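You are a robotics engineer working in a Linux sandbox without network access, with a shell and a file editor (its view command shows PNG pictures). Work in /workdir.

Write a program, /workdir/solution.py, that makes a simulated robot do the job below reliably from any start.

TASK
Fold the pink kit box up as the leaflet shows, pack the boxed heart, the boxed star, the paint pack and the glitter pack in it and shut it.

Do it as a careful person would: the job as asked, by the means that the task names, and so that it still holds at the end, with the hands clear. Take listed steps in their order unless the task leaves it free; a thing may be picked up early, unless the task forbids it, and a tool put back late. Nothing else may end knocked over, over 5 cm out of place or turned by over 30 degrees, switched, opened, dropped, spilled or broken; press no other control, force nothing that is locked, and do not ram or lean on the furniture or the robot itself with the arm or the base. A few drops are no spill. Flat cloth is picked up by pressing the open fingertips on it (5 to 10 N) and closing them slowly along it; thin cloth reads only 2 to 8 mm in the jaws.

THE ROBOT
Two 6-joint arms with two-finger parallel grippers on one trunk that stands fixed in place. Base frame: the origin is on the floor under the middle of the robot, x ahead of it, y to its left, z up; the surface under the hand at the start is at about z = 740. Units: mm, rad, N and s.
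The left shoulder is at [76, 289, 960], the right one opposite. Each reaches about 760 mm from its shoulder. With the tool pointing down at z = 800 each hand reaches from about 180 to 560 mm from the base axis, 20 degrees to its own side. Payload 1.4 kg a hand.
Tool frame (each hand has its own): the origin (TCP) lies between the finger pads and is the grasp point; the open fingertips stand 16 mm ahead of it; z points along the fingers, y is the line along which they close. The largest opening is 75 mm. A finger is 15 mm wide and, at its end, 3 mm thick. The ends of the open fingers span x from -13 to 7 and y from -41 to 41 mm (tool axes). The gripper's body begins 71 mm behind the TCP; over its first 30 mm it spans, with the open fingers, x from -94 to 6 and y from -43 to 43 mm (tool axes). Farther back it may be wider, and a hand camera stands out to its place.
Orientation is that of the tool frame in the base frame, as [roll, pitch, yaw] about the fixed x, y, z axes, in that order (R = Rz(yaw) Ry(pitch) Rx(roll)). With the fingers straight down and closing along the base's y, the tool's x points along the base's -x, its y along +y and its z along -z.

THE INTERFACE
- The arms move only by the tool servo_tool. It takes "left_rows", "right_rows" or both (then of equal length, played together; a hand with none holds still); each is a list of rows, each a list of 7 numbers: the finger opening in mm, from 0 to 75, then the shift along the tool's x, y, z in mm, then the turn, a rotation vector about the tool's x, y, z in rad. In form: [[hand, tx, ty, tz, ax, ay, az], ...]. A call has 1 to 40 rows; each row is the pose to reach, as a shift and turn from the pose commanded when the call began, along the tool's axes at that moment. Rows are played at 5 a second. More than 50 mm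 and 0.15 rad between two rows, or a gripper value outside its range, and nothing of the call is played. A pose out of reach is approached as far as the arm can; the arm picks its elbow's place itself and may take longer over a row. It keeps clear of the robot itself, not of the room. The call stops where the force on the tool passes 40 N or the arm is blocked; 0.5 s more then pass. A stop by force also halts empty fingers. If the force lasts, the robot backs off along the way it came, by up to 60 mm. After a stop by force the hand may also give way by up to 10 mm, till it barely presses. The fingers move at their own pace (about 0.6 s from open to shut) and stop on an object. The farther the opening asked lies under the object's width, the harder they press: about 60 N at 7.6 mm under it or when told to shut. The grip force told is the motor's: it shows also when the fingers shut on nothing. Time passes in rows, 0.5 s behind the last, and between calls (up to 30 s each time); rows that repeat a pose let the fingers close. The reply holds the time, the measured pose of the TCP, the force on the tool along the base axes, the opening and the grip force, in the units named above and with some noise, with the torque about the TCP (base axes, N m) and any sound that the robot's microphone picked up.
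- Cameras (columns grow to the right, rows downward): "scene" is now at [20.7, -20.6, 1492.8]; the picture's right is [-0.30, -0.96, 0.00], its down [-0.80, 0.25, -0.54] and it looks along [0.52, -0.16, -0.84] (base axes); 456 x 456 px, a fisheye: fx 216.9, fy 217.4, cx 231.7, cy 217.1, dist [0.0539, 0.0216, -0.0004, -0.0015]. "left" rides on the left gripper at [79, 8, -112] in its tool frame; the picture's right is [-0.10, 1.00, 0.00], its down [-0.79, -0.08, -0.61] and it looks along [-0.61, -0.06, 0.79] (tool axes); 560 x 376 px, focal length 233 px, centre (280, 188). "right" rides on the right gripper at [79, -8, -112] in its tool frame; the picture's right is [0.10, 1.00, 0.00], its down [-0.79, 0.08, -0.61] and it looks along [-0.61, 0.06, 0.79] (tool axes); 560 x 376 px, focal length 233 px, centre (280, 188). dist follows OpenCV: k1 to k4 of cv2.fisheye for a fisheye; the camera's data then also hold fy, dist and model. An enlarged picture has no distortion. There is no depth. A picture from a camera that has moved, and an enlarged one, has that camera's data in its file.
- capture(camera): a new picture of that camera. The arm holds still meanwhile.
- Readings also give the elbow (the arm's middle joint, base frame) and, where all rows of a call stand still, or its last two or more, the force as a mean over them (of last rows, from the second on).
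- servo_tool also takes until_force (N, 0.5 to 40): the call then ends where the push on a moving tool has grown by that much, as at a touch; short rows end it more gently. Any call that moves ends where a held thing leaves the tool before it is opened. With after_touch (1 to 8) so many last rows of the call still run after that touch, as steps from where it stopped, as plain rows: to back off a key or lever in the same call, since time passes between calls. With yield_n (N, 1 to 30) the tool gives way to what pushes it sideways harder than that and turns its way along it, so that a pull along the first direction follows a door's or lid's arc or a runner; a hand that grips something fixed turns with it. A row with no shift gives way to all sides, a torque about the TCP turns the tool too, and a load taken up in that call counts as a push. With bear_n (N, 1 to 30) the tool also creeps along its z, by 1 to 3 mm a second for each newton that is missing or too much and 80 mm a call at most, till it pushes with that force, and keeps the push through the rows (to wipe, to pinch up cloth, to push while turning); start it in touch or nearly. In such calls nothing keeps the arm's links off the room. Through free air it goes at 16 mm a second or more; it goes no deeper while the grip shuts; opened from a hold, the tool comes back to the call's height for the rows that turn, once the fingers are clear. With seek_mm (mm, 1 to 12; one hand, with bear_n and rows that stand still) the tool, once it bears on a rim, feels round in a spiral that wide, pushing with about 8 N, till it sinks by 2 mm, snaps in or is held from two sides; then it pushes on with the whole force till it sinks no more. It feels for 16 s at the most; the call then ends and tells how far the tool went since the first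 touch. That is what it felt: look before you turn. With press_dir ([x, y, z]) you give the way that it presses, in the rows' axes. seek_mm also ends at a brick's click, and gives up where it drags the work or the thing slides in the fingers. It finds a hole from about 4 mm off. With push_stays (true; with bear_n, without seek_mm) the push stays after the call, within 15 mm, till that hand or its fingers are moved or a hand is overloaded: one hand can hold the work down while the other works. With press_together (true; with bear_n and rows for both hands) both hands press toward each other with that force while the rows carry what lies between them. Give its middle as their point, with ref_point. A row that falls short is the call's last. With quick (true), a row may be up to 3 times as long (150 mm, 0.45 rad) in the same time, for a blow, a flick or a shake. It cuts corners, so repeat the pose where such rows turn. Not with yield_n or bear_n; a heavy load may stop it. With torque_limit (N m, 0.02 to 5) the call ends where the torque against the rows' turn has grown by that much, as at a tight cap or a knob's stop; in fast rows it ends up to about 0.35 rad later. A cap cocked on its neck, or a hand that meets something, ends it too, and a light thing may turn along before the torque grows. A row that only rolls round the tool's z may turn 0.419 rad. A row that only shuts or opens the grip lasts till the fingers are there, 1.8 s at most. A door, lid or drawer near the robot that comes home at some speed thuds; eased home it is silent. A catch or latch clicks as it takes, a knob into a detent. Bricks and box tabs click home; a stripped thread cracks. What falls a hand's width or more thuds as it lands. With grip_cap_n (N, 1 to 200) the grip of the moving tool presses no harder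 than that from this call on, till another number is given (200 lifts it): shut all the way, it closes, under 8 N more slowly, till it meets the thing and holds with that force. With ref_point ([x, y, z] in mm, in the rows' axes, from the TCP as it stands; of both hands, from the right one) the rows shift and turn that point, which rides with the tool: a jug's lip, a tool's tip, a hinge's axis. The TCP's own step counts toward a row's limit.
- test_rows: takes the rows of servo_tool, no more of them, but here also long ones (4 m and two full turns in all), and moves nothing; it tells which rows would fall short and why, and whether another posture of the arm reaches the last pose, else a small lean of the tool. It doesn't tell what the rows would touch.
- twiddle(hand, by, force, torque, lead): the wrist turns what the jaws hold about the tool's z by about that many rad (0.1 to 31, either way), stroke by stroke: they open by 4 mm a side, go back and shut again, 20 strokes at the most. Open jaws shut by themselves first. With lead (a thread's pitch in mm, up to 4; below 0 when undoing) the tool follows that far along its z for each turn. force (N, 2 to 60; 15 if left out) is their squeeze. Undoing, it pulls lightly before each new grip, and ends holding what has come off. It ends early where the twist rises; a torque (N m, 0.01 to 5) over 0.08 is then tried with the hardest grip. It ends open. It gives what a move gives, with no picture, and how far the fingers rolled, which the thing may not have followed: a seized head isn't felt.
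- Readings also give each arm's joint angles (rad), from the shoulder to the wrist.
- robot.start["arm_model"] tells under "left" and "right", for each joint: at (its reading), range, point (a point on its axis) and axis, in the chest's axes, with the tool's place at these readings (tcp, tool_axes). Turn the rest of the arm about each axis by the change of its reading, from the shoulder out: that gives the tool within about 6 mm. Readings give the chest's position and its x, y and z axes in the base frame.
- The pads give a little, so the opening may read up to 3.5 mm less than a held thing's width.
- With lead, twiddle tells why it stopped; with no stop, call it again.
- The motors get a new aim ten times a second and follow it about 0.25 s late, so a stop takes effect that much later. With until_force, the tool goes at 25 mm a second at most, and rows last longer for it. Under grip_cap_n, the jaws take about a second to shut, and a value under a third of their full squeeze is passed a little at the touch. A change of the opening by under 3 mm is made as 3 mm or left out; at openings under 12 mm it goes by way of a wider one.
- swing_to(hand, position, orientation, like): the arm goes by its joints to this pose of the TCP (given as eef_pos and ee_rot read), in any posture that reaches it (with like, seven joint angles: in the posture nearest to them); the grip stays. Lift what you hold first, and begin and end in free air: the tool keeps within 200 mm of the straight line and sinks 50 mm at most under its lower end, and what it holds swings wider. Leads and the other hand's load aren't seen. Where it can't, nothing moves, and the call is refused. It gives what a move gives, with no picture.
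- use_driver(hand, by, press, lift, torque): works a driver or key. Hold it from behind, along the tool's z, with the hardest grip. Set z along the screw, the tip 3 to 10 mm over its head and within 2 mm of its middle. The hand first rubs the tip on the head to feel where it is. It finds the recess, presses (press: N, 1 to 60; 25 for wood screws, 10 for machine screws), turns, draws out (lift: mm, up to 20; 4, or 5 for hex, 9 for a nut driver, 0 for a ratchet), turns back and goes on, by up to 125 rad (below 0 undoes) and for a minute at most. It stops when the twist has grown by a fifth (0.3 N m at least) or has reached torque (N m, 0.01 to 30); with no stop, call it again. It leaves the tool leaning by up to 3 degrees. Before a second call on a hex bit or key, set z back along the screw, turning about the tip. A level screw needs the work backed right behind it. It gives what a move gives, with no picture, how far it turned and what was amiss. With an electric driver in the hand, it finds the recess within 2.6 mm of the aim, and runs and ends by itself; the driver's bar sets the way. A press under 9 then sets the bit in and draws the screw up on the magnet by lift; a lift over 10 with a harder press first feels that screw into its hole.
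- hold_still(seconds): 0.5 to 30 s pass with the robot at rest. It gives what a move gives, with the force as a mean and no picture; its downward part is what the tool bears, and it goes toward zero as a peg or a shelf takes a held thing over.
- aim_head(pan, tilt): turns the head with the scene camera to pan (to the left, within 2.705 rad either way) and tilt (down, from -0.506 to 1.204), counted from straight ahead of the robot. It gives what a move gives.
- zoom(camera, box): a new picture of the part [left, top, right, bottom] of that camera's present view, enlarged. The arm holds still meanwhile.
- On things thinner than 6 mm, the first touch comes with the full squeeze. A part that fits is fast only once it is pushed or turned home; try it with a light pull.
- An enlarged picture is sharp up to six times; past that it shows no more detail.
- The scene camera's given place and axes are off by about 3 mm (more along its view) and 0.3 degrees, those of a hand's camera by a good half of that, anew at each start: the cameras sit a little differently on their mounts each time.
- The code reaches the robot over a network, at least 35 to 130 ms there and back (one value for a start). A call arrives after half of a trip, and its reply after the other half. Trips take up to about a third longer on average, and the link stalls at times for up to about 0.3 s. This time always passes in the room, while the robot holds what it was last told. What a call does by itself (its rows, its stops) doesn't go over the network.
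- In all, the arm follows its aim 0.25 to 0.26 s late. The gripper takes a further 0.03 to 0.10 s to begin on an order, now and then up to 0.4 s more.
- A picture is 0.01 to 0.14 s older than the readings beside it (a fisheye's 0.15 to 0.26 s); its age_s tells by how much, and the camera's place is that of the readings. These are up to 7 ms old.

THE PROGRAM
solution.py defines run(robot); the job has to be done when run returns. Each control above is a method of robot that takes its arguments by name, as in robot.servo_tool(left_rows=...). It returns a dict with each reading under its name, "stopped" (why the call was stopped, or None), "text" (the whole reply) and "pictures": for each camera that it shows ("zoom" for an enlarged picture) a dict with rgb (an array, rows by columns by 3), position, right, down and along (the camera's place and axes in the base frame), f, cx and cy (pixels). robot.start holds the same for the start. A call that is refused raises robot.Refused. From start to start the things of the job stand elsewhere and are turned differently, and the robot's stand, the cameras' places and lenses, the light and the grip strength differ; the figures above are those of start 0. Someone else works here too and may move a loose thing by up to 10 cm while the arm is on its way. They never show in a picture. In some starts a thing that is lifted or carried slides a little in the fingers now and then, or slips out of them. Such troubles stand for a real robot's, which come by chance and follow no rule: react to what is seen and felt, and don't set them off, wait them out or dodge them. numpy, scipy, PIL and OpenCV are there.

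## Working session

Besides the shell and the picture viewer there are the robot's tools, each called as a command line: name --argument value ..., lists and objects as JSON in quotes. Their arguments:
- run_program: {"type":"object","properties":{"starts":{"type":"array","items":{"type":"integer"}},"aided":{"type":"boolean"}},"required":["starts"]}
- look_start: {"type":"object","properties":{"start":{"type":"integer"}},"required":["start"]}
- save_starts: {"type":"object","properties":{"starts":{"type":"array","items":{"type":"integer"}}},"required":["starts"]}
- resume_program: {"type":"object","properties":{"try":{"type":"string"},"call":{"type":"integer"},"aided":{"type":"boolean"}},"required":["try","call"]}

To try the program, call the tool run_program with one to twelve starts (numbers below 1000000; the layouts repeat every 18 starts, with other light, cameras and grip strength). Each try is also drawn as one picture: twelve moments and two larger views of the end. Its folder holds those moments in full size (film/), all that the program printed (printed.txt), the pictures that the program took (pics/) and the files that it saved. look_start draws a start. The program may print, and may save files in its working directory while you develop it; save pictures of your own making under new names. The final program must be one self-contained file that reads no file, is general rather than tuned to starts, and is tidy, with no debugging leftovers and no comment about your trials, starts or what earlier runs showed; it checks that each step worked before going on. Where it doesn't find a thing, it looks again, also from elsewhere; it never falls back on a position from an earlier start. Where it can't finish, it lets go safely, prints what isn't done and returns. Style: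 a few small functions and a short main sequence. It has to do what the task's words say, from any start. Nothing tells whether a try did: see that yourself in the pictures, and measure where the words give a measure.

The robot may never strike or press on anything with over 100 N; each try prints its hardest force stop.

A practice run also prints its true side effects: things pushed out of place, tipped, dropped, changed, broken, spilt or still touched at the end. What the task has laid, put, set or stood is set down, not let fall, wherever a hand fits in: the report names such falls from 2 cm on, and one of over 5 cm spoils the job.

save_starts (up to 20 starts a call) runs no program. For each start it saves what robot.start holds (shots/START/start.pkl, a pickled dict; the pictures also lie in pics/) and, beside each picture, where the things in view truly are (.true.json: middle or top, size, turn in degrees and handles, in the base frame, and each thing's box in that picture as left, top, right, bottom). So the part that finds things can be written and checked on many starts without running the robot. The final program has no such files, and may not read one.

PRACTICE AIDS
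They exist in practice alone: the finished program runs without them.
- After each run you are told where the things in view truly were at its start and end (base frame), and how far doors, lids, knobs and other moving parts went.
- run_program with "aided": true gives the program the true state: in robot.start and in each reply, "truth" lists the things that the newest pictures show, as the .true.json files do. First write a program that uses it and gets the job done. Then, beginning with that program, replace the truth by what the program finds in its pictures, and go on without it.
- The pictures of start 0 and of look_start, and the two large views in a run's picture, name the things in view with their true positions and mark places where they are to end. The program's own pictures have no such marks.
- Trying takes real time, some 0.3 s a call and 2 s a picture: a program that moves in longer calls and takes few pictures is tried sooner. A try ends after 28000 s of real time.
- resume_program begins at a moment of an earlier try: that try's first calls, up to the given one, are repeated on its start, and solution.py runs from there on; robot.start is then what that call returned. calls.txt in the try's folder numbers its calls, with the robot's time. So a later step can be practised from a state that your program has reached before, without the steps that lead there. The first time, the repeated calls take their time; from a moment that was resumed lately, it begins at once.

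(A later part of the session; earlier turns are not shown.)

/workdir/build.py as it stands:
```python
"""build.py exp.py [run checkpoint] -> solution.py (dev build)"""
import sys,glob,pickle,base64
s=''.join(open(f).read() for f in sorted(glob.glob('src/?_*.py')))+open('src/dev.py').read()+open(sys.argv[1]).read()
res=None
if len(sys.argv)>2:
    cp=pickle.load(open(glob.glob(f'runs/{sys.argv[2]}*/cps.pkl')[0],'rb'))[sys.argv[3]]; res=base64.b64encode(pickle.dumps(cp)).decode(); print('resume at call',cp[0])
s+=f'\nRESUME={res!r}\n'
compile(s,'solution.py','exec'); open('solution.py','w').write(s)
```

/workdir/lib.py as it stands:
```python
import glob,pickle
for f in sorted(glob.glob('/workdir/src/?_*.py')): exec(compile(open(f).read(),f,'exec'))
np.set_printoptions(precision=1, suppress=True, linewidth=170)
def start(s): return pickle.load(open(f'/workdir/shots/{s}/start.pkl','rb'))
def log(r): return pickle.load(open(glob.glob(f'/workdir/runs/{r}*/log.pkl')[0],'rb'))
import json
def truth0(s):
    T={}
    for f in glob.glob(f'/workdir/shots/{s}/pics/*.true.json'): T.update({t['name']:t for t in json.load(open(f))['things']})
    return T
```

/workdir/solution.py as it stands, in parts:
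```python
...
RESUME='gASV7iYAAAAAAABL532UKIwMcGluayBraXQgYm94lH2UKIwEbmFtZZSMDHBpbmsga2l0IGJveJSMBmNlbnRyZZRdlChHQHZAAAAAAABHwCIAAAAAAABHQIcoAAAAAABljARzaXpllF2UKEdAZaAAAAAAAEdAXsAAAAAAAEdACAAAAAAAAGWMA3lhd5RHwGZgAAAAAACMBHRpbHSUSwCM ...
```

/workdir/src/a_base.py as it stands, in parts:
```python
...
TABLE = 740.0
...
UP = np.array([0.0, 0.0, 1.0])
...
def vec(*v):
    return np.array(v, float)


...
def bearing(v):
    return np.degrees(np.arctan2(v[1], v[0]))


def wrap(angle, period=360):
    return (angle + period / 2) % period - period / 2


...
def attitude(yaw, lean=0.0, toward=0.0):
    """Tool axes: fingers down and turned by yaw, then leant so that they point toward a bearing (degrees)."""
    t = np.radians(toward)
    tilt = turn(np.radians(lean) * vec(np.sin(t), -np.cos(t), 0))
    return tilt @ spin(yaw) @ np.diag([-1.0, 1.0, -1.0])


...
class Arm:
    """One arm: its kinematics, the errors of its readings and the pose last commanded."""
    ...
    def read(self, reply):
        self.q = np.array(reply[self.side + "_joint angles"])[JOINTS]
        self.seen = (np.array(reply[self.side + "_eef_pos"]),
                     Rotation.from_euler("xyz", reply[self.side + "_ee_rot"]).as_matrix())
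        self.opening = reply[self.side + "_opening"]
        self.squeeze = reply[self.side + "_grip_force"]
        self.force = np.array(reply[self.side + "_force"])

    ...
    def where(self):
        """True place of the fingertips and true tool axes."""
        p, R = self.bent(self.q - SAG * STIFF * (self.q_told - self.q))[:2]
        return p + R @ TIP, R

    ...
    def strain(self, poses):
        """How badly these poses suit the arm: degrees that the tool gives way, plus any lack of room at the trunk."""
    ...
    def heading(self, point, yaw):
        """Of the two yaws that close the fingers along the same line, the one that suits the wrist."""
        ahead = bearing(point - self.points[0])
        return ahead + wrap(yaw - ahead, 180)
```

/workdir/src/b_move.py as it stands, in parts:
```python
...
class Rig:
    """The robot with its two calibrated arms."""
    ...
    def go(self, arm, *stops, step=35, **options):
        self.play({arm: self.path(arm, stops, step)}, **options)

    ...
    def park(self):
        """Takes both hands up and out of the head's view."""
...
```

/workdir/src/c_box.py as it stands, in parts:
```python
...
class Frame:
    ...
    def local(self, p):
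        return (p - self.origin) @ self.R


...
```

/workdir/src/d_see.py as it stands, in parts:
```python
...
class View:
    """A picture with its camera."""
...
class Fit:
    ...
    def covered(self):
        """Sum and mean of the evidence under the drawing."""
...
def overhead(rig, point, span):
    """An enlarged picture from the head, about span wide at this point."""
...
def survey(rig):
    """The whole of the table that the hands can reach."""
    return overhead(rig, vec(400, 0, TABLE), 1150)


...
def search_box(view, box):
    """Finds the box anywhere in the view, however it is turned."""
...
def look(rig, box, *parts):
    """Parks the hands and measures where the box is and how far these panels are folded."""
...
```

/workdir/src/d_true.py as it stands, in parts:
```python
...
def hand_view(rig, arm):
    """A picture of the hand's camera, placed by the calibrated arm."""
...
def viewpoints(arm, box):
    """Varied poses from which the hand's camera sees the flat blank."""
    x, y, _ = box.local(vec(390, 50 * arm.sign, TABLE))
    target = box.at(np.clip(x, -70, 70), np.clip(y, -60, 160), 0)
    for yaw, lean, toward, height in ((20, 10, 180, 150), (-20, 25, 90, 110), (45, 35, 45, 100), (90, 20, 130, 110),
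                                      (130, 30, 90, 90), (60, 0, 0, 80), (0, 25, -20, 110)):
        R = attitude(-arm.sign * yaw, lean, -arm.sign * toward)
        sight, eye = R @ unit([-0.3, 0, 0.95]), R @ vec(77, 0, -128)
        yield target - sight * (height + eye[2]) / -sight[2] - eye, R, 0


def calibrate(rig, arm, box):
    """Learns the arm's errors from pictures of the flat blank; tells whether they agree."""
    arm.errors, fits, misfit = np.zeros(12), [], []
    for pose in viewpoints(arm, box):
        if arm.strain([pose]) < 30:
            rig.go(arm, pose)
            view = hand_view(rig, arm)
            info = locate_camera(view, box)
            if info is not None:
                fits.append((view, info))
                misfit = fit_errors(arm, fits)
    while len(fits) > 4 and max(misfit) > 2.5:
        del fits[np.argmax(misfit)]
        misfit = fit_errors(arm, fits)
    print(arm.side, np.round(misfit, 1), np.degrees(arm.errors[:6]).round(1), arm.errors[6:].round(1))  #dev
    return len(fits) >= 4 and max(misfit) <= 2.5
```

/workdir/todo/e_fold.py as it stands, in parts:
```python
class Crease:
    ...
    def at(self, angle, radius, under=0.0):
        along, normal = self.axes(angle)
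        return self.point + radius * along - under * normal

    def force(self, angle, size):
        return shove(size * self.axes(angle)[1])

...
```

```bash
cd /workdir; sed -i 's/box.local(vec(390, 50 \* arm.sign, TABLE))/box.local(vec(380, 50 * arm.sign, TABLE))/; s/np.clip(x, -70, 70), np.clip(y, -60, 160)/np.clip(x, -130, 130), np.clip(y, -90, 160)/' src/d_true.py
python3 - <<'EOF'
exec(open('/workdir/lib.py').read())
for s in (3,6,9,12,15,17):
    st=start(s); T=truth0(s)
    t=T['pink kit box']; b=Box(*t['centre'][:2],t['yaw'])
    print(s,vec(*t['centre'][:2],t['yaw']).astype(int),*[[round(a.strain([p])) for p in viewpoints(a,b)] for a in (Arm(st,'left'),Arm(st,'right'))])
EOF
cat > src/dev.py <<'EOF'


# ---------------------------------------------------------------- dev only
import pickle, base64, traceback, zlib, time
np.set_printoptions(precision=1, suppress=True, linewidth=170)
QUIET=False
class Rec:
    def __init__(s,robot,n0=0):
        s.r=robot; s.start=robot.start; s.Refused=robot.Refused; s.log=[('start',{},robot.start)]; s.n=n0; s.truth={}; s.cps={}; s.fresh=set(); s.lines=[]; s.note(robot.start)
    def note(s,r):
        if r.get('truth'): s.fresh={t['name'].replace('pink kit box ','') for t in r['truth']}
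        for t in r.get('truth') or []: s.truth[t['name'].replace('pink kit box ','')]=t
    def __getattr__(s,n):
        f=getattr(s.r,n)
        def call(**k):
            r=f(**k); s.n+=1; s.log.append((n,k,r)); s.note(r); r['n']=s.n
            if n=='servo_tool':
                x=[l for l in r['text'].split('\n') if not l.startswith(('left_','right_','chest','head','time')) and 'joints allow' not in l and 'stops so far' not in l]
                if x: say('  !',' | '.join(x)[:200])
            return r
        return call
    def save(s):
        pickle.dump(s.log,open('log.pkl','wb')); pickle.dump(s.cps,open('cps.pkl','wb')); open('dev.txt','w').write('\n'.join(s.lines)+'\n')
REC=None
def say(*a):
    if REC is None: return print(*a)
    REC.lines.append('[%d] '%REC.n+' '.join(str(x) for x in a))
NAMES={'front wall':'front wall','wall top':'wall top','inner wall':'inner wall','back wall':'back wall','lid':'lid','flap':'lid flap'}
for _s,_n in((1,'right'),(-1,'left')):
    NAMES.update({('side',_s):_n+' side',('front ear',_s):_n+' front ear',('back ear',_s):_n+' back ear',('wing',_s):_n+' lid wing'})
SHORT={'left side':'LS','right side':'RS','left front ear':'LF','right front ear':'RF','left back ear':'LB','right back ear':'RB','front wall':'FW','wall top':'WT','inner wall':'IW','back wall':'BW','lid':'LID','left lid wing':'LW','right lid wing':'RW','lid flap':'FL'}
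def report(rig,box,parts,fit):
    T=rig.robot.truth; t=T.get('pink kit box'); p=box.pose; rig.robot.log[-1][2]['fit']=dict(p)
    say('look %s q%.2f'%(vec(p['x'],p['y'],p['yaw']),fit.covered()[1]),'err %s'%vec(p['x']-t['centre'][0],p['y']-t['centre'][1],wrap(p['yaw']-t['yaw'])) if t else '',
        *['%s %.0f/%s'%(SHORT[NAMES[k]],p[k],'%.0f'%T[NAMES[k]]['now'] if NAMES[k] in rig.robot.fresh else '?') for k in parts])
def snap(rig,box,label='',span=440,cam=None):
    if QUIET: return
    overhead(rig,box.at(0,20,20),span); T=rig.robot.truth; seen=rig.robot.fresh
    if 'pink kit box' in T:
        t=T['pink kit box']
        say('%s: box %s %.0f t%.0f |'%(label,vec(*t['centre']).astype(int),t['yaw'],t['tilt']),*['%s%s%.0f'%(v,'=' if k in seen else '~',T[k]['now']) for k,v in SHORT.items() if k in T and abs(T[k]['now'])>1])
    if cam: rig.robot.capture(camera=cam)
def tell(arm,box,label=''):
    say('  ',label,arm.side[0],'aim',box.local(arm.aim[0]),'is',box.local(arm.where()[0]),'F',arm.force@box.R,'o',arm.opening)
def plain(o,memo):
    if id(o) in memo: return memo[id(o)]
    if type(o).__name__ in('Arm','Frame','View','Box','Item'):
        memo[id(o)]=r={'__c':type(o).__name__}
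        r.update({k:plain(v,memo) if type(o).__name__!='View' or k not in('rgb','light','tint','pink') else np.zeros((456,0)) for k,v in o.__dict__.items()}); return r
    if isinstance(o,dict): return {k:plain(v,memo) for k,v in o.items()}
    if isinstance(o,(list,tuple)): return type(o)(plain(v,memo) for v in o)
    return o
def unplain(o,memo):
    if id(o) in memo: return memo[id(o)]
    if isinstance(o,dict) and '__c' in o:
        memo[id(o)]=r=object.__new__(globals()[o['__c']]); r.__dict__.update({k:unplain(v,memo) for k,v in o.items() if k!='__c'}); return r
    if isinstance(o,dict): return {k:unplain(v,memo) for k,v in o.items()}
    if isinstance(o,(list,tuple)): return type(o)(unplain(v,memo) for v in o)
    return o
def checkpoint(rig,name):
    d={k:v for k,v in rig.__dict__.items() if k!='robot'}
    rig.robot.cps[name]=(rig.robot.n,rig.robot.truth.copy(),pickle.dumps(plain(d,{}))); say('== cp',name,'t=%.0f'%(time.time()-T0))
def run(robot):
    global REC,T0
    T0=time.time()
    if RESUME:
        n,truth,d=pickle.loads(base64.b64decode(RESUME)); REC=robot=Rec(robot,n); robot.truth={**truth,**robot.truth}
        rig=object.__new__(Rig); rig.__dict__.update(unplain(pickle.loads(d),{})); rig.robot=robot
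    else:
        REC=robot=Rec(robot); rig=Rig(robot)
    try: experiment(rig); say('DONE')
    except Exception as e:
        say('\n'.join(l[:150] for l in traceback.format_exc().split('\n') if l.startswith('  File') or not l.startswith(' '))[-600:]); print('ERROR',repr(e)[:150])
    finally:
        say('t=%.0f'%(time.time()-T0)); robot.save()
EOF
sed -i 's/    print(arm.side, np.round(misfit/    say(arm.side, np.round(misfit/' src/d_true.py
cat > e1.py <<'EOF'
def experiment(rig):
    rig.park(); rig.robot.aim_head(pan=0.0,tilt=1.1); rig.head=View(rig.robot.capture(camera='scene')['pictures']['scene'])
    rig.box=box=Box(400,0,0); v=survey(rig); T={k:t for k,t in rig.robot.truth.items()}
    search_box(v,box); look(rig,box)
    names=[n for n in ('boxed heart','boxed star','paint pack','glitter pack')]
    for n in names: overhead(rig,vec(*rig.robot.truth[n]['centre']),300)
    for a in rig.arms:
        say(calibrate(rig,a,box)); look(rig,box)
    checkpoint(rig,'cal')
    survey(rig)
    for n in names:
        t=rig.robot.truth[n]; p=vec(*t['centre'][:2],TABLE+55); a=rig.left if 'boxed' in n else rig.right
        R=attitude(a.heading(p,t['yaw']),15,bearing(p-a.points[0]))
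        try: rig.go(a,(p+50*UP,R,75),(p,))
        except Failed as e: say(e); continue
        v=hand_view(rig,a); rig.robot.log[-1][2]['cam']=(v.eye,v.R); say(n,t['centre'],'->',rig.robot.truth[n]['centre']); rig.go(a,(p+50*UP,))
    rig.park(); survey(rig)
EOF
python3 build.py e1.py
```

```text
3 [ 470   31 -100] [4, 0, 0, 0, 0, 0, 0] [4, 0, 0, 0, 0, 0, 0]
6 [460 -73 -88] [4, 0, 0, 0, 0, 0, 0] [4, 0, 0, 0, 0, 0, 0]
9 [346 -91 -84] [5, 0, 0, 0, 0, 0, 0] [4, 0, 0, 0, 0, 0, 0]
12 [466  39 -89] [4, 0, 0, 0, 0, 0, 0] [4, 0, 0, 0, 0, 0, 0]
15 [451 178 -69] [7, 0, 1, 0, 0, 0, 0] [17, 0, 0, 2, 0, 3, 0]
17 [426  76 -97] [4, 0, 0, 0, 0, 0, 0] [4, 0, 0, 0, 0, 0, 0]
```

run_program --starts '[0,15,10,13]' --aided true

```text
start 0: the program ran to its end; ended at 78 s after 58 calls; force stops 0; side effects: none; picture: runs/043_start0/film.png
truly, at the start (base frame, mm): pink kit box middle [411.0, 4.0, 741.0], turned 71.0 degrees; boxed heart middle [322.0, 235.0, 748.0], turned -110.0 degrees; pink kit box inside top [409.0, 4.0, 743.0], turned 71.0 degrees; boxed star middle [510.0, 234.0, 748.0], turned -174.0 degrees; paint pack middle [509.0, -190.0, 748.0], turned 133.0 degrees; glitter pack middle [289.0, -423.0, 748.0], turned -175.0 degrees; pink kit box back wall middle [331.0, 31.0, 741.0], turned to -0.0 degrees (shut 90.0, open 0.0); pink kit box right back ear middle [368.0, 134.0, 741.0], turned to 0.0 degrees (shut 90.0, open 0.0); pink kit box lid middle [257.0, 58.0, 741.0], turned to -0.0 degrees (shut 90.0, open 0.0); pink kit box right lid wing middle [287.0, 151.0, 741.0], turned to 0.0 degrees (shut 90.0, open 0.0); pink kit box right side middle [447.0, 107.0, 741.0], turned to 0.0 degrees (shut 90.0, open 0.0); pink kit box left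 back ear middle [296.0, -72.0, 741.0], turned to 0.0 degrees (shut 90.0, open 0.0); pink kit box lid flap middle [187.0, 82.0, 741.0], turned to 0.0 degrees (shut 90.0, open 0.0); pink kit box left side middle [375.0, -99.0, 741.0], turned to 0.0 degrees (shut 90.0, open 0.0); pink kit box left lid wing middle [222.0, -35.0, 741.0], turned to 0.0 degrees (shut 90.0, open 0.0); pink kit box left front ear middle [457.0, -128.0, 741.0], turned to -0.0 degrees (shut 90.0, open 0.0)
truly, at the end (base frame, mm): pink kit box middle [411.0, 4.0, 741.0], turned 71.0 degrees; boxed heart middle [322.0, 235.0, 748.0], turned -110.0 degrees; pink kit box inside top [409.0, 4.0, 743.0], turned 71.0 degrees; boxed star middle [510.0, 234.0, 748.0], turned -174.0 degrees; paint pack middle [509.0, -190.0, 748.0], turned 133.0 degrees; glitter pack middle [289.0, -423.0, 748.0], turned -175.0 degrees; pink kit box right lid wing middle [287.0, 151.0, 741.0], turned to 0.0 degrees (shut 90.0, open 0.0); pink kit box right back ear middle [368.0, 134.0, 741.0], turned to 0.0 degrees (shut 90.0, open 0.0); pink kit box left side middle [375.0, -99.0, 741.0], turned to 0.0 degrees (shut 90.0, open 0.0); pink kit box left back ear middle [296.0, -72.0, 741.0], turned to 0.0 degrees (shut 90.0, open 0.0); pink kit box left front ear middle [457.0, -128.0, 741.0], turned to -0.0 degrees (shut 90.0, open 0.0); pink kit box lid flap middle [187.0, 82.0, 741.0], turned to 0.0 degrees (shut 90.0, open 0.0); pink kit box lid middle [257.0, 58.0, 741.0], turned to -0.0 degrees (shut 90.0, open 0.0); pink kit box right side middle [447.0, 107.0, 741.0], turned to 0.0 degrees (shut 90.0, open 0.0); pink kit box left lid wing middle [222.0, -35.0, 741.0], turned to 0.0 degrees (shut 90.0, open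 0.0); pink kit box back wall middle [331.0, 31.0, 741.0], turned to -0.0 degrees (shut 90.0, open 0.0)
truly, parts that move: pink kit box back wall turns from 90 (shut) to 0 (open) degrees: -0 at the start, -0 to -0 on the way, -0 at the end; pink kit box right back ear turns from 90 (shut) to 0 (open) degrees: 0 at the start, 0 to 0 on the way, 0 at the end; pink kit box lid turns from 90 (shut) to 0 (open) degrees: -0 at the start, -0 to -0 on the way, -0 at the end; pink kit box right lid wing turns from 90 (shut) to 0 (open) degrees: 0 at the start, 0 to 0 on the way, 0 at the end; pink kit box right side turns from 90 (shut) to 0 (open) degrees: 0 at the start, 0 to 0 on the way, 0 at the end; pink kit box left back ear turns from 90 (shut) to 0 (open) degrees: 0 at the start, 0 to 0 on the way, 0 at the end; pink kit box lid flap turns from 90 (shut) to 0 (open) degrees: 0 at the start, 0 to 0 on the way, 0 at the end; pink kit box left side turns from 90 (shut) to 0 (open) degrees: 0 at the start, 0 to 0 on the way, 0 at the end

start 15: the program ran to its end; ended at 77 s after 58 calls; force stops 0; side effects: none; picture: runs/043_start15/film.png
truly, at the start (base frame, mm): pink kit box middle [451.0, 178.0, 741.0], turned -69.0 degrees; boxed heart middle [317.0, 328.0, 748.0], turned 168.0 degrees; pink kit box inside top [453.0, 179.0, 743.0], turned -69.0 degrees; boxed star middle [529.0, 428.0, 748.0], turned 49.0 degrees; paint pack middle [322.0, -116.0, 748.0], turned -161.0 degrees; glitter pack middle [491.0, -28.0, 748.0], turned 86.0 degrees; pink kit box left front ear middle [331.0, 248.0, 741.0], turned to -0.0 degrees (shut 90.0, open 0.0); pink kit box right front ear middle [410.0, 45.0, 741.0], turned to -0.0 degrees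 (shut 90.0, open 0.0); pink kit box inner wall middle [325.0, 129.0, 741.0], turned to 0.0 degrees (shut 90.0, open 0.0); pink kit box left side middle [412.0, 280.0, 741.0], turned to 0.0 degrees (shut 90.0, open 0.0); pink kit box wall top middle [349.0, 138.0, 741.0], turned to -0.0 degrees (shut 90.0, open 0.0); pink kit box front wall middle [373.0, 147.0, 741.0], turned to -0.0 degrees (shut 90.0, open 0.0); pink kit box left back ear middle [490.0, 310.0, 741.0], turned to 0.0 degrees (shut 90.0, open 0.0); pink kit box right side middle [491.0, 76.0, 741.0], turned to 0.0 degrees (shut 90.0, open 0.0); pink kit box back wall middle [530.0, 209.0, 741.0], turned to -0.0 degrees (shut 90.0, open 0.0); pink kit box left lid wing middle [570.0, 330.0, 741.0], turned to 0.0 degrees (shut 90.0, open 0.0)
truly, at the end (base frame, mm): pink kit box middle [451.0, 178.0, 741.0], turned -69.0 degrees; boxed heart middle [317.0, 328.0, 748.0], turned 168.0 degrees; pink kit box inside top [453.0, 179.0, 743.0], turned -69.0 degrees; boxed star middle [529.0, 428.0, 748.0], turned 49.0 degrees; paint pack middle [322.0, -116.0, 748.0], turned -161.0 degrees; glitter pack middle [491.0, -28.0, 748.0], turned 86.0 degrees; pink kit box left front ear middle [331.0, 248.0, 741.0], turned to -0.0 degrees (shut 90.0, open 0.0); pink kit box left side middle [412.0, 280.0, 741.0], turned to 0.0 degrees (shut 90.0, open 0.0); end wall middle [338.0, -530.0, 762.0], turned -87.0 degrees; end wall middle [408.0, -530.0, 762.0], turned -93.0 degrees; pink kit box left back ear middle [490.0, 310.0, 741.0], turned to 0.0 degrees (shut 90.0, open 0.0); pink kit box front wall middle [373.0, 147.0, 741.0], turned to -0.0 degrees (shut 90.0, open 0.0); pink kit box wall top middle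 [349.0, 138.0, 741.0], turned to -0.0 degrees (shut 90.0, open 0.0); pink kit box inner wall middle [325.0, 129.0, 741.0], turned to 0.0 degrees (shut 90.0, open 0.0); long wall middle [488.0, -515.0, 762.0], turned -92.0 degrees; pink kit box back wall middle [530.0, 209.0, 741.0], turned to -0.0 degrees (shut 90.0, open 0.0)
truly, parts that move: pink kit box left front ear turns from 90 (shut) to 0 (open) degrees: -0 at the start, -0 to -0 on the way, -0 at the end; pink kit box right front ear turns from 90 (shut) to 0 (open) degrees: -0 at the start, -0 to -0 on the way, -0 at the end; pink kit box inner wall turns from 90 (shut) to 0 (open) degrees: 0 at the start, 0 to 0 on the way, 0 at the end; pink kit box left side turns from 90 (shut) to 0 (open) degrees: 0 at the start, 0 to 0 on the way, 0 at the end; pink kit box wall top turns from 90 (shut) to 0 (open) degrees: -0 at the start, -0 to -0 on the way, -0 at the end; pink kit box front wall turns from 90 (shut) to 0 (open) degrees: -0 at the start, -0 to -0 on the way, -0 at the end; pink kit box left back ear turns from 90 (shut) to 0 (open) degrees: 0 at the start, 0 to 0 on the way, 0 at the end; pink kit box right side turns from 90 (shut) to 0 (open) degrees: 0 at the start, 0 to 0 on the way, 0 at the end

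start 10: the program ran to its end; ended at 81 s after 58 calls; force stops 0; side effects: none; picture: runs/043_start10/film.png
truly, at the start (base frame, mm): pink kit box middle [293.0, 33.0, 741.0], turned -98.0 degrees; boxed heart middle [428.0, 360.0, 748.0], turned -68.0 degrees; pink kit box inside top [295.0, 32.0, 743.0], turned -98.0 degrees; boxed star middle [472.0, 227.0, 748.0], turned 19.0 degrees; paint pack middle [313.0, -188.0, 748.0], turned 40.0 degrees; glitter pack middle [545.0, -152.0, 748.0], turned 94.0 degrees; pink kit box left side middle [308.0, 141.0, 741.0], turned to 0.0 degrees (shut 90.0, open 0.0); pink kit box left front ear middle [222.0, 152.0, 741.0], turned to -0.0 degrees (shut 90.0, open 0.0); pink kit box left back ear middle [391.0, 130.0, 741.0], turned to 0.0 degrees (shut 90.0, open 0.0); end wall middle [308.0, -630.0, 762.0], turned -93.0 degrees; end wall middle [238.0, -630.0, 762.0], turned -87.0 degrees; pink kit box front wall middle [210.0, 44.0, 741.0], turned to -0.0 degrees (shut 90.0, open 0.0); pink kit box back wall middle [377.0, 22.0, 741.0], turned to -0.0 degrees (shut 90.0, open 0.0); long wall middle [388.0, -615.0, 762.0], turned -92.0 degrees; pink kit box wall top middle [184.0, 47.0, 741.0], turned to -0.0 degrees (shut 90.0, open 0.0); pink kit box left lid wing middle [471.0, 109.0, 741.0], turned to 0.0 degrees (shut 90.0, open 0.0)
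truly, at the end (base frame, mm): pink kit box middle [293.0, 33.0, 741.0], turned -98.0 degrees; boxed heart middle [428.0, 360.0, 748.0], turned -68.0 degrees; pink kit box inside top [295.0, 32.0, 743.0], turned -98.0 degrees; boxed star middle [472.0, 227.0, 748.0], turned 19.0 degrees; paint pack middle [313.0, -188.0, 748.0], turned 40.0 degrees; glitter pack middle [545.0, -152.0, 748.0], turned 94.0 degrees; pink kit box left side middle [308.0, 141.0, 741.0], turned to 0.0 degrees (shut 90.0, open 0.0); pink kit box left front ear middle [222.0, 152.0, 741.0], turned to -0.0 degrees (shut 90.0, open 0.0); pink kit box left back ear middle [391.0, 130.0, 741.0], turned to 0.0 degrees (shut 90.0, open 0.0); end wall middle [308.0, -630.0, 762.0], turned -93.0 degrees; long wall middle [388.0, -615.0, 762.0], turned -92.0 degrees; end wall middle [238.0, -630.0, 762.0], turned -87.0 degrees; pink kit box right back ear middle [362.0, -86.0, 741.0], turned to 0.0 degrees (shut 90.0, open 0.0); pink kit box right side middle [279.0, -76.0, 741.0], turned to 0.0 degrees (shut 90.0, open 0.0); long wall middle [458.0, -615.0, 762.0], turned -88.0 degrees; pink kit box left lid wing middle [471.0, 109.0, 741.0], turned to 0.0 degrees (shut 90.0, open 0.0)
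truly, parts that move: pink kit box left side turns from 90 (shut) to 0 (open) degrees: 0 at the start, 0 to 0 on the way, 0 at the end; pink kit box left front ear turns from 90 (shut) to 0 (open) degrees: -0 at the start, -0 to -0 on the way, -0 at the end; pink kit box left back ear turns from 90 (shut) to 0 (open) degrees: 0 at the start, 0 to 0 on the way, 0 at the end; pink kit box front wall turns from 90 (shut) to 0 (open) degrees: -0 at the start, -0 to -0 on the way, -0 at the end; pink kit box back wall turns from 90 (shut) to 0 (open) degrees: -0 at the start, -0 to -0 on the way, -0 at the end; pink kit box wall top turns from 90 (shut) to 0 (open) degrees: -0 at the start, -0 to -0 on the way, -0 at the end; pink kit box left lid wing turns from 90 (shut) to 0 (open) degrees: 0 at the start, 0 to 0 on the way, 0 at the end; pink kit box right back ear turns from 90 (shut) to 0 (open) degrees: 0 at the start, 0 to 0 on the way, 0 at the end

start 13: the program ran to its end; ended at 82 s after 58 calls; force stops 0; side effects: none; picture: runs/043_start13/film.png
truly, at the start (base frame, mm): pink kit box middle [391.0, 108.0, 741.0], turned 120.0 degrees; boxed heart middle [399.0, 367.0, 748.0], turned -130.0 degrees; pink kit box inside top [390.0, 107.0, 743.0], turned 120.0 degrees; boxed star middle [584.0, 267.0, 748.0], turned -146.0 degrees; paint pack middle [283.0, -165.0, 748.0], turned -56.0 degrees; glitter pack middle [544.0, -48.0, 748.0], turned 168.0 degrees; pink kit box right side middle [337.0, 203.0, 741.0], turned to 0.0 degrees (shut 90.0, open 0.0); pink kit box right back ear middle [265.0, 161.0, 741.0], turned to 0.0 degrees (shut 90.0, open 0.0); pink kit box right front ear middle [412.0, 246.0, 741.0], turned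 to -0.0 degrees (shut 90.0, open 0.0); pink kit box left lid wing middle [296.0, -60.0, 741.0], turned to 0.0 degrees (shut 90.0, open 0.0); pink kit box lid middle [249.0, 27.0, 741.0], turned to -0.0 degrees (shut 90.0, open 0.0); pink kit box lid flap middle [185.0, -10.0, 741.0], turned to 0.0 degrees (shut 90.0, open 0.0); pink kit box left back ear middle [373.0, -28.0, 741.0], turned to 0.0 degrees (shut 90.0, open 0.0); pink kit box back wall middle [318.0, 66.0, 741.0], turned to -0.0 degrees (shut 90.0, open 0.0); pink kit box front wall middle [464.0, 150.0, 741.0], turned to -0.0 degrees (shut 90.0, open 0.0); pink kit box right lid wing middle [198.0, 111.0, 741.0], turned to 0.0 degrees (shut 90.0, open 0.0)
truly, at the end (base frame, mm): pink kit box middle [391.0, 108.0, 741.0], turned 120.0 degrees; boxed heart middle [399.0, 367.0, 748.0], turned -130.0 degrees; pink kit box inside top [390.0, 107.0, 743.0], turned 120.0 degrees; boxed star middle [584.0, 267.0, 748.0], turned -146.0 degrees; paint pack middle [283.0, -165.0, 748.0], turned -56.0 degrees; glitter pack middle [544.0, -48.0, 748.0], turned 168.0 degrees; pink kit box right side middle [337.0, 203.0, 741.0], turned to 0.0 degrees (shut 90.0, open 0.0); pink kit box right front ear middle [412.0, 246.0, 741.0], turned to -0.0 degrees (shut 90.0, open 0.0); pink kit box right back ear middle [265.0, 161.0, 741.0], turned to 0.0 degrees (shut 90.0, open 0.0); end wall middle [288.0, -580.0, 762.0], turned -87.0 degrees; end wall middle [358.0, -580.0, 762.0], turned -93.0 degrees; long wall middle [438.0, -565.0, 762.0], turned -92.0 degrees; pink kit box right lid wing middle [198.0, 111.0, 741.0], turned to 0.0 degrees (shut 90.0, open 0.0); pink kit box front wall middle [464.0, 150.0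, 741.0], turned to -0.0 degrees (shut 90.0, open 0.0); pink kit box wall top middle [487.0, 163.0, 741.0], turned to -0.0 degrees (shut 90.0, open 0.0); pink kit box inner wall middle [509.0, 176.0, 741.0], turned to 0.0 degrees (shut 90.0, open 0.0)
truly, parts that move: pink kit box right side turns from 90 (shut) to 0 (open) degrees: 0 at the start, 0 to 0 on the way, 0 at the end; pink kit box right back ear turns from 90 (shut) to 0 (open) degrees: 0 at the start, 0 to 0 on the way, 0 at the end; pink kit box right front ear turns from 90 (shut) to 0 (open) degrees: -0 at the start, -0 to -0 on the way, -0 at the end; pink kit box left lid wing turns from 90 (shut) to 0 (open) degrees: 0 at the start, 0 to 0 on the way, 0 at the end; pink kit box lid turns from 90 (shut) to 0 (open) degrees: -0 at the start, -0 to -0 on the way, -0 at the end; pink kit box lid flap turns from 90 (shut) to 0 (open) degrees: 0 at the start, 0 to 0 on the way, 0 at the end; pink kit box left back ear turns from 90 (shut) to 0 (open) degrees: 0 at the start, 0 to 0 on the way, 0 at the end; pink kit box back wall turns from 90 (shut) to 0 (open) degrees: -0 at the start, -0 to -0 on the way, -0 at the end
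```

```bash
cd /workdir; for s in 0 15 10 13; do cat runs/043_start$s/dev.txt; echo; done; python3 - <<'EOF'
import pickle,numpy as np,cv2
rows=[]
for s in (0,15,10,13):
    L=pickle.load(open(f'/workdir/runs/043_start{s}/log.pkl','rb'))
    Z=[r['pictures']['zoom']['rgb'] for n,k,r in L if n=='zoom']
    rows.append(np.hstack([Z[0]]+[cv2.resize(np.vstack([np.hstack([z[128:328,128:328] for z in Z[2:4]]),np.hstack([z[128:328,128:328] for z in Z[4:6]])]),(456,456))]))
cv2.imwrite('/workdir/v/s.png',np.vstack([np.hstack(rows[:2]),np.hstack(rows[2:])])[...,::-1])
EOF
```

```text
[7] look [413.7   0.7  70.8] q0.92 err [ 2.7 -3.3 -0.2]
[25] left [0.6 0.7 0.5 0.9 0.6 0.3 1.1] [ 0.1 -0.8 -0.3 -0.1  2.  -2.1] [ 3.5 -8.   1.7  0.5  1.3  1.2]
[25] True
[27] look [413.2   1.   70.9] q0.91 err [ 2.2 -3.  -0.1]
[41] right [0.6 1.  1.1 0.7 1.1 1.  1.1] [ 0.6 -1.1 -0.5 -2.   2.   2.8] [-3.7 -1.3  0.6 -0.1 -1.5  3.7]
[41] True
[43] look [413.2   0.7  70.7] q0.92 err [ 2.2 -3.3 -0.3]
[43] == cp cal t=137
[46] boxed heart [322.0, 235.0, 748.0] -> [322.0, 235.0, 748.0]
[49] boxed star [510.0, 234.0, 748.0] -> [510.0, 234.0, 748.0]
[52] paint pack [509.0, -190.0, 748.0] -> [509.0, -190.0, 748.0]
[55] glitter pack [289.0, -423.0, 748.0] -> [289.0, -423.0, 748.0]
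[58] DONE
[58] t=174

[7] look [451.7 176.7 291.2] q0.96 err [ 0.7 -1.3  0.2]
[25] left [1.2 0.8 0.6 0.6 1.3 1.  1.4] [ 0.1 -1.3  0.   1.  -0.3 -2.2] [10.8 -1.2 -1.1 -1.1 -0.2  2.4]
[25] True
[27] look [452.2 177.2 291.2] q0.96 err [ 1.2 -0.8  0.2]
[41] right [2.1 1.1 0.8 0.7 1.7] [ 0.1 -1.1 -0.3 -1.8  2.   2.8] [-5.4  5.5 -0.2 -1.7 -0.4  3. ]
[41] True
[43] look [452.7 177.2 291.2] q0.96 err [ 1.7 -0.8  0.2]
[43] == cp cal t=138
[46] boxed heart [317.0, 328.0, 748.0] -> [317.0, 328.0, 748.0]
[49] boxed star [529.0, 428.0, 748.0] -> [529.0, 428.0, 748.0]
[52] paint pack [322.0, -116.0, 748.0] -> [322.0, -116.0, 748.0]
[55] glitter pack [491.0, -28.0, 748.0] -> [491.0, -28.0, 748.0]
[58] DONE
[58] t=173

[7] look [285.5  34.1 262.4] q0.69 err [-7.5  1.1  0.4]
[25] left [0.7 1.1 1.1 0.8 2.  1.  1.7] [-0.1 -0.3 -0.2  1.8  1.4 -1.9] [ 1.9 -3.4  4.1  0.5  1.2  1.2]
[25] True
[27] look [285.5  34.4 262.4] q0.69 err [-7.5  1.4  0.4]
[41] right [0.5 0.6 0.5 1.  0.8 0.6 0.9] [ 0.2 -1.  -0.4  1.7  1.4  0.4] [ 3.   3.9  0.1 -2.3 -1.1  3.2]
[41] True
[43] look [285.5  34.4 262.4] q0.69 err [-7.5  1.4  0.4]
[43] == cp cal t=137
[46] boxed heart [428.0, 360.0, 748.0] -> [428.0, 360.0, 748.0]
[49] boxed star [472.0, 227.0, 748.0] -> [472.0, 227.0, 748.0]
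[52] paint pack [313.0, -188.0, 748.0] -> [313.0, -188.0, 748.0]
[55] glitter pack [545.0, -152.0, 748.0] -> [545.0, -152.0, 748.0]
[58] DONE
[58] t=176

[7] look [387.2 112.2 120. ] q0.90 err [-3.8  4.2  0. ]
[25] left [1.1 1.1 0.6 1.1 1.5 0.8 0.9] [-0.3 -1.5 -0.  -2.2  1.5  2.2] [-14.1   0.2   1.5  -0.8   1.    2.3]
[25] True
[27] look [387.2 111.7 120. ] q0.90 err [-3.8  3.7  0. ]
[41] right [1.  1.  0.9 1.1 1.  1.  1.3] [-0.3 -0.9 -0.4 -0.8 -0.5  0.4] [-5.   4.4  2.1  1.   0.2  0.9]
[41] True
[43] look [387.2 111.7 119.9] q0.90 err [-3.8  3.7 -0.1]
[43] == cp cal t=138
[46] boxed heart [399.0, 367.0, 748.0] -> [399.0, 367.0, 748.0]
[49] boxed star [584.0, 267.0, 748.0] -> [584.0, 267.0, 748.0]
[52] paint pack [283.0, -165.0, 748.0] -> [283.0, -165.0, 748.0]
[55] glitter pack [544.0, -48.0, 748.0] -> [544.0, -48.0, 748.0]
[58] DONE
[58] t=176
```

View /workdir/v/s.png

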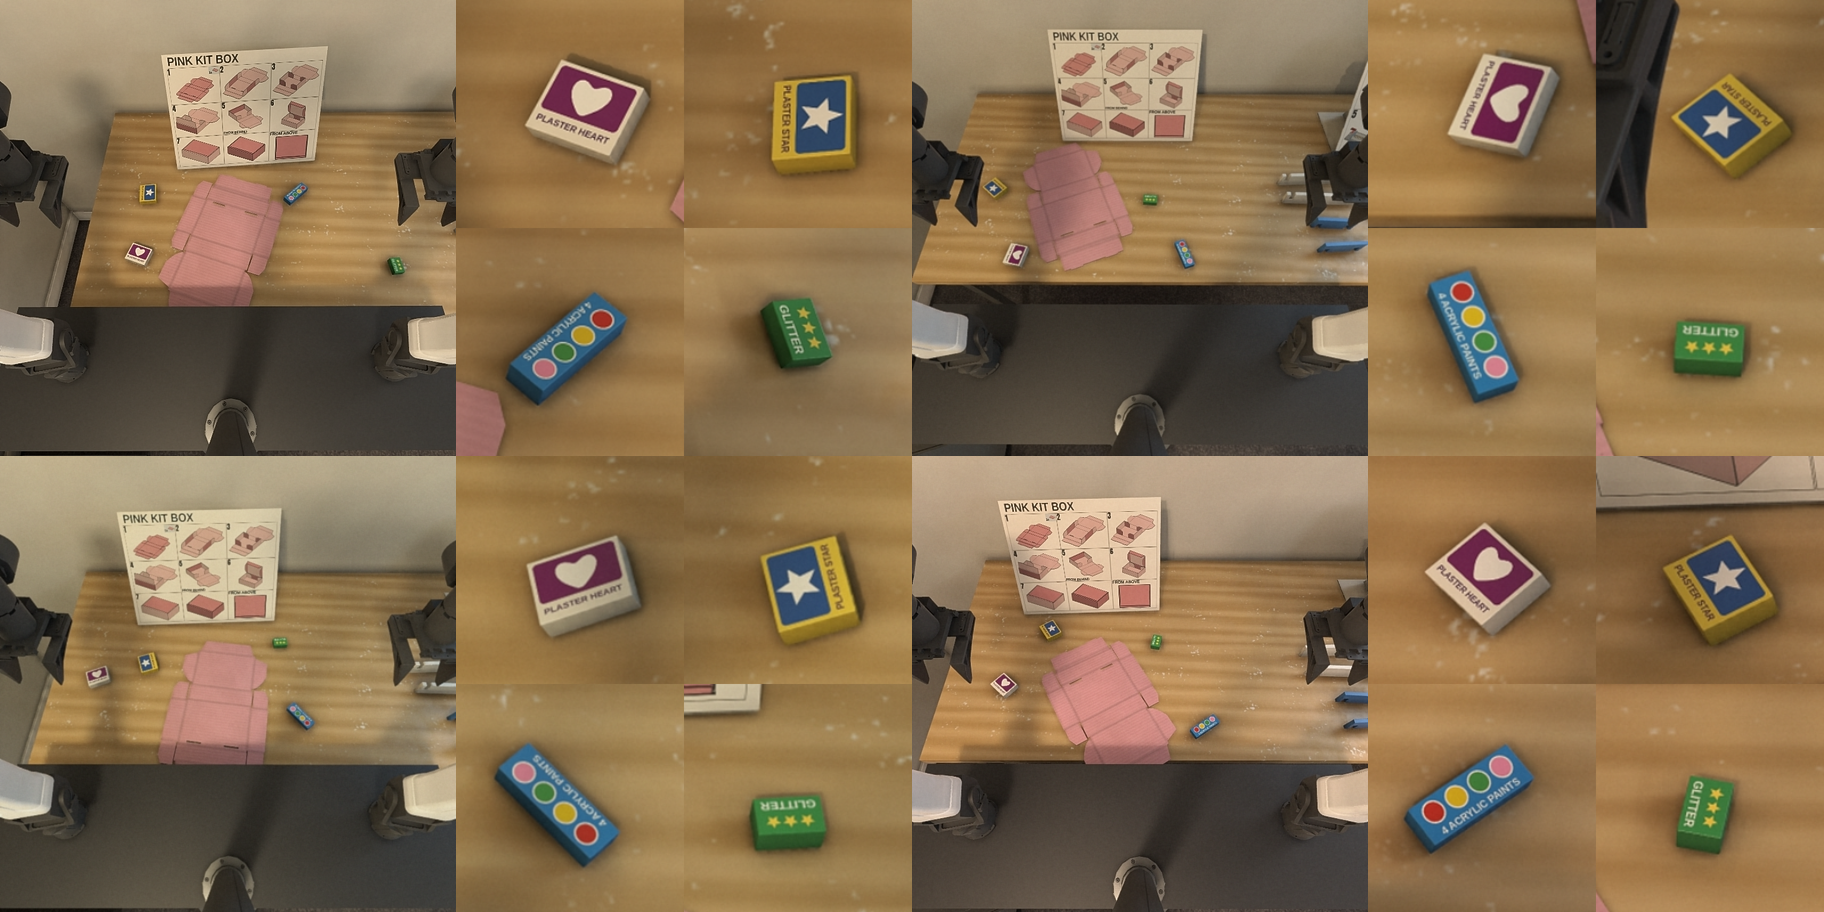

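```bash
cd /workdir; cat > t3.py <<'EOF'
exec(open('/workdir/lib.py').read())
NM=['boxed heart','boxed star','paint pack','glitter pack']
DATA=[]
for s in (0,15,10,13):
    L=pickle.load(open(f'/workdir/runs/043_start{s}/log.pkl','rb')); T=truth0(s)
    Z=[r for n,k,r in L if n=='zoom']; H=[r for n,k,r in L if 'cam' in r]
    off=vec(Z[1]['fit']['x'],Z[1]['fit']['y'])-T['pink kit box']['centre'][:2]
    for i,n in enumerate(NM):
        h=View(list(H[i]['pictures'].values())[0]); h.eye,h.R=H[i]['cam']
        DATA.append((s,n,vec(*(T[n]['centre'][:2]+off),T[n]['yaw']),View(Z[0]['pictures']['zoom']),View(Z[2+i]['pictures']['zoom']),h))
if __name__=='__main__':
    ims=[]
    for s,n,t,sv,z,h in DATA[:8]:
        w=np.median(h.tint[h.pink<-0.08],0); w2=np.median(z.tint[z.pink<-0.08],0)
        d=np.linalg.norm(h.tint-w,axis=2); d2=np.linalg.norm(z.tint-w2,axis=2)
        g=lambda d:np.dstack([np.clip(d*400,0,255).astype(np.uint8)]*3)
        ims.append(np.vstack([h.rgb[90:376,160:400],g(d)[90:376,160:400],g(d2)[108:348,108:348]]))
        print(s,n,w,w2)
    cv2.imwrite('v/s.png',np.hstack(ims)[...,::-1])
EOF
python3 t3.py
```

```text
0 boxed heart [ 0.2 -0.4] [ 0.3 -0.5]
0 boxed star [ 0.1 -0.2] [ 0.3 -0.5]
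0 paint pack [ 0.2 -0.3] [ 0.2 -0.4]
0 glitter pack [ 0.2 -0.3] [ 0.2 -0.4]
15 boxed heart [ 0.2 -0.4] [ 0.2 -0.5]
15 boxed star [ 0.2 -0.4] [ 0.2 -0.5]
15 paint pack [ 0.2 -0.4] [ 0.2 -0.4]
15 glitter pack [ 0.2 -0.4] [ 0.2 -0.4]
```

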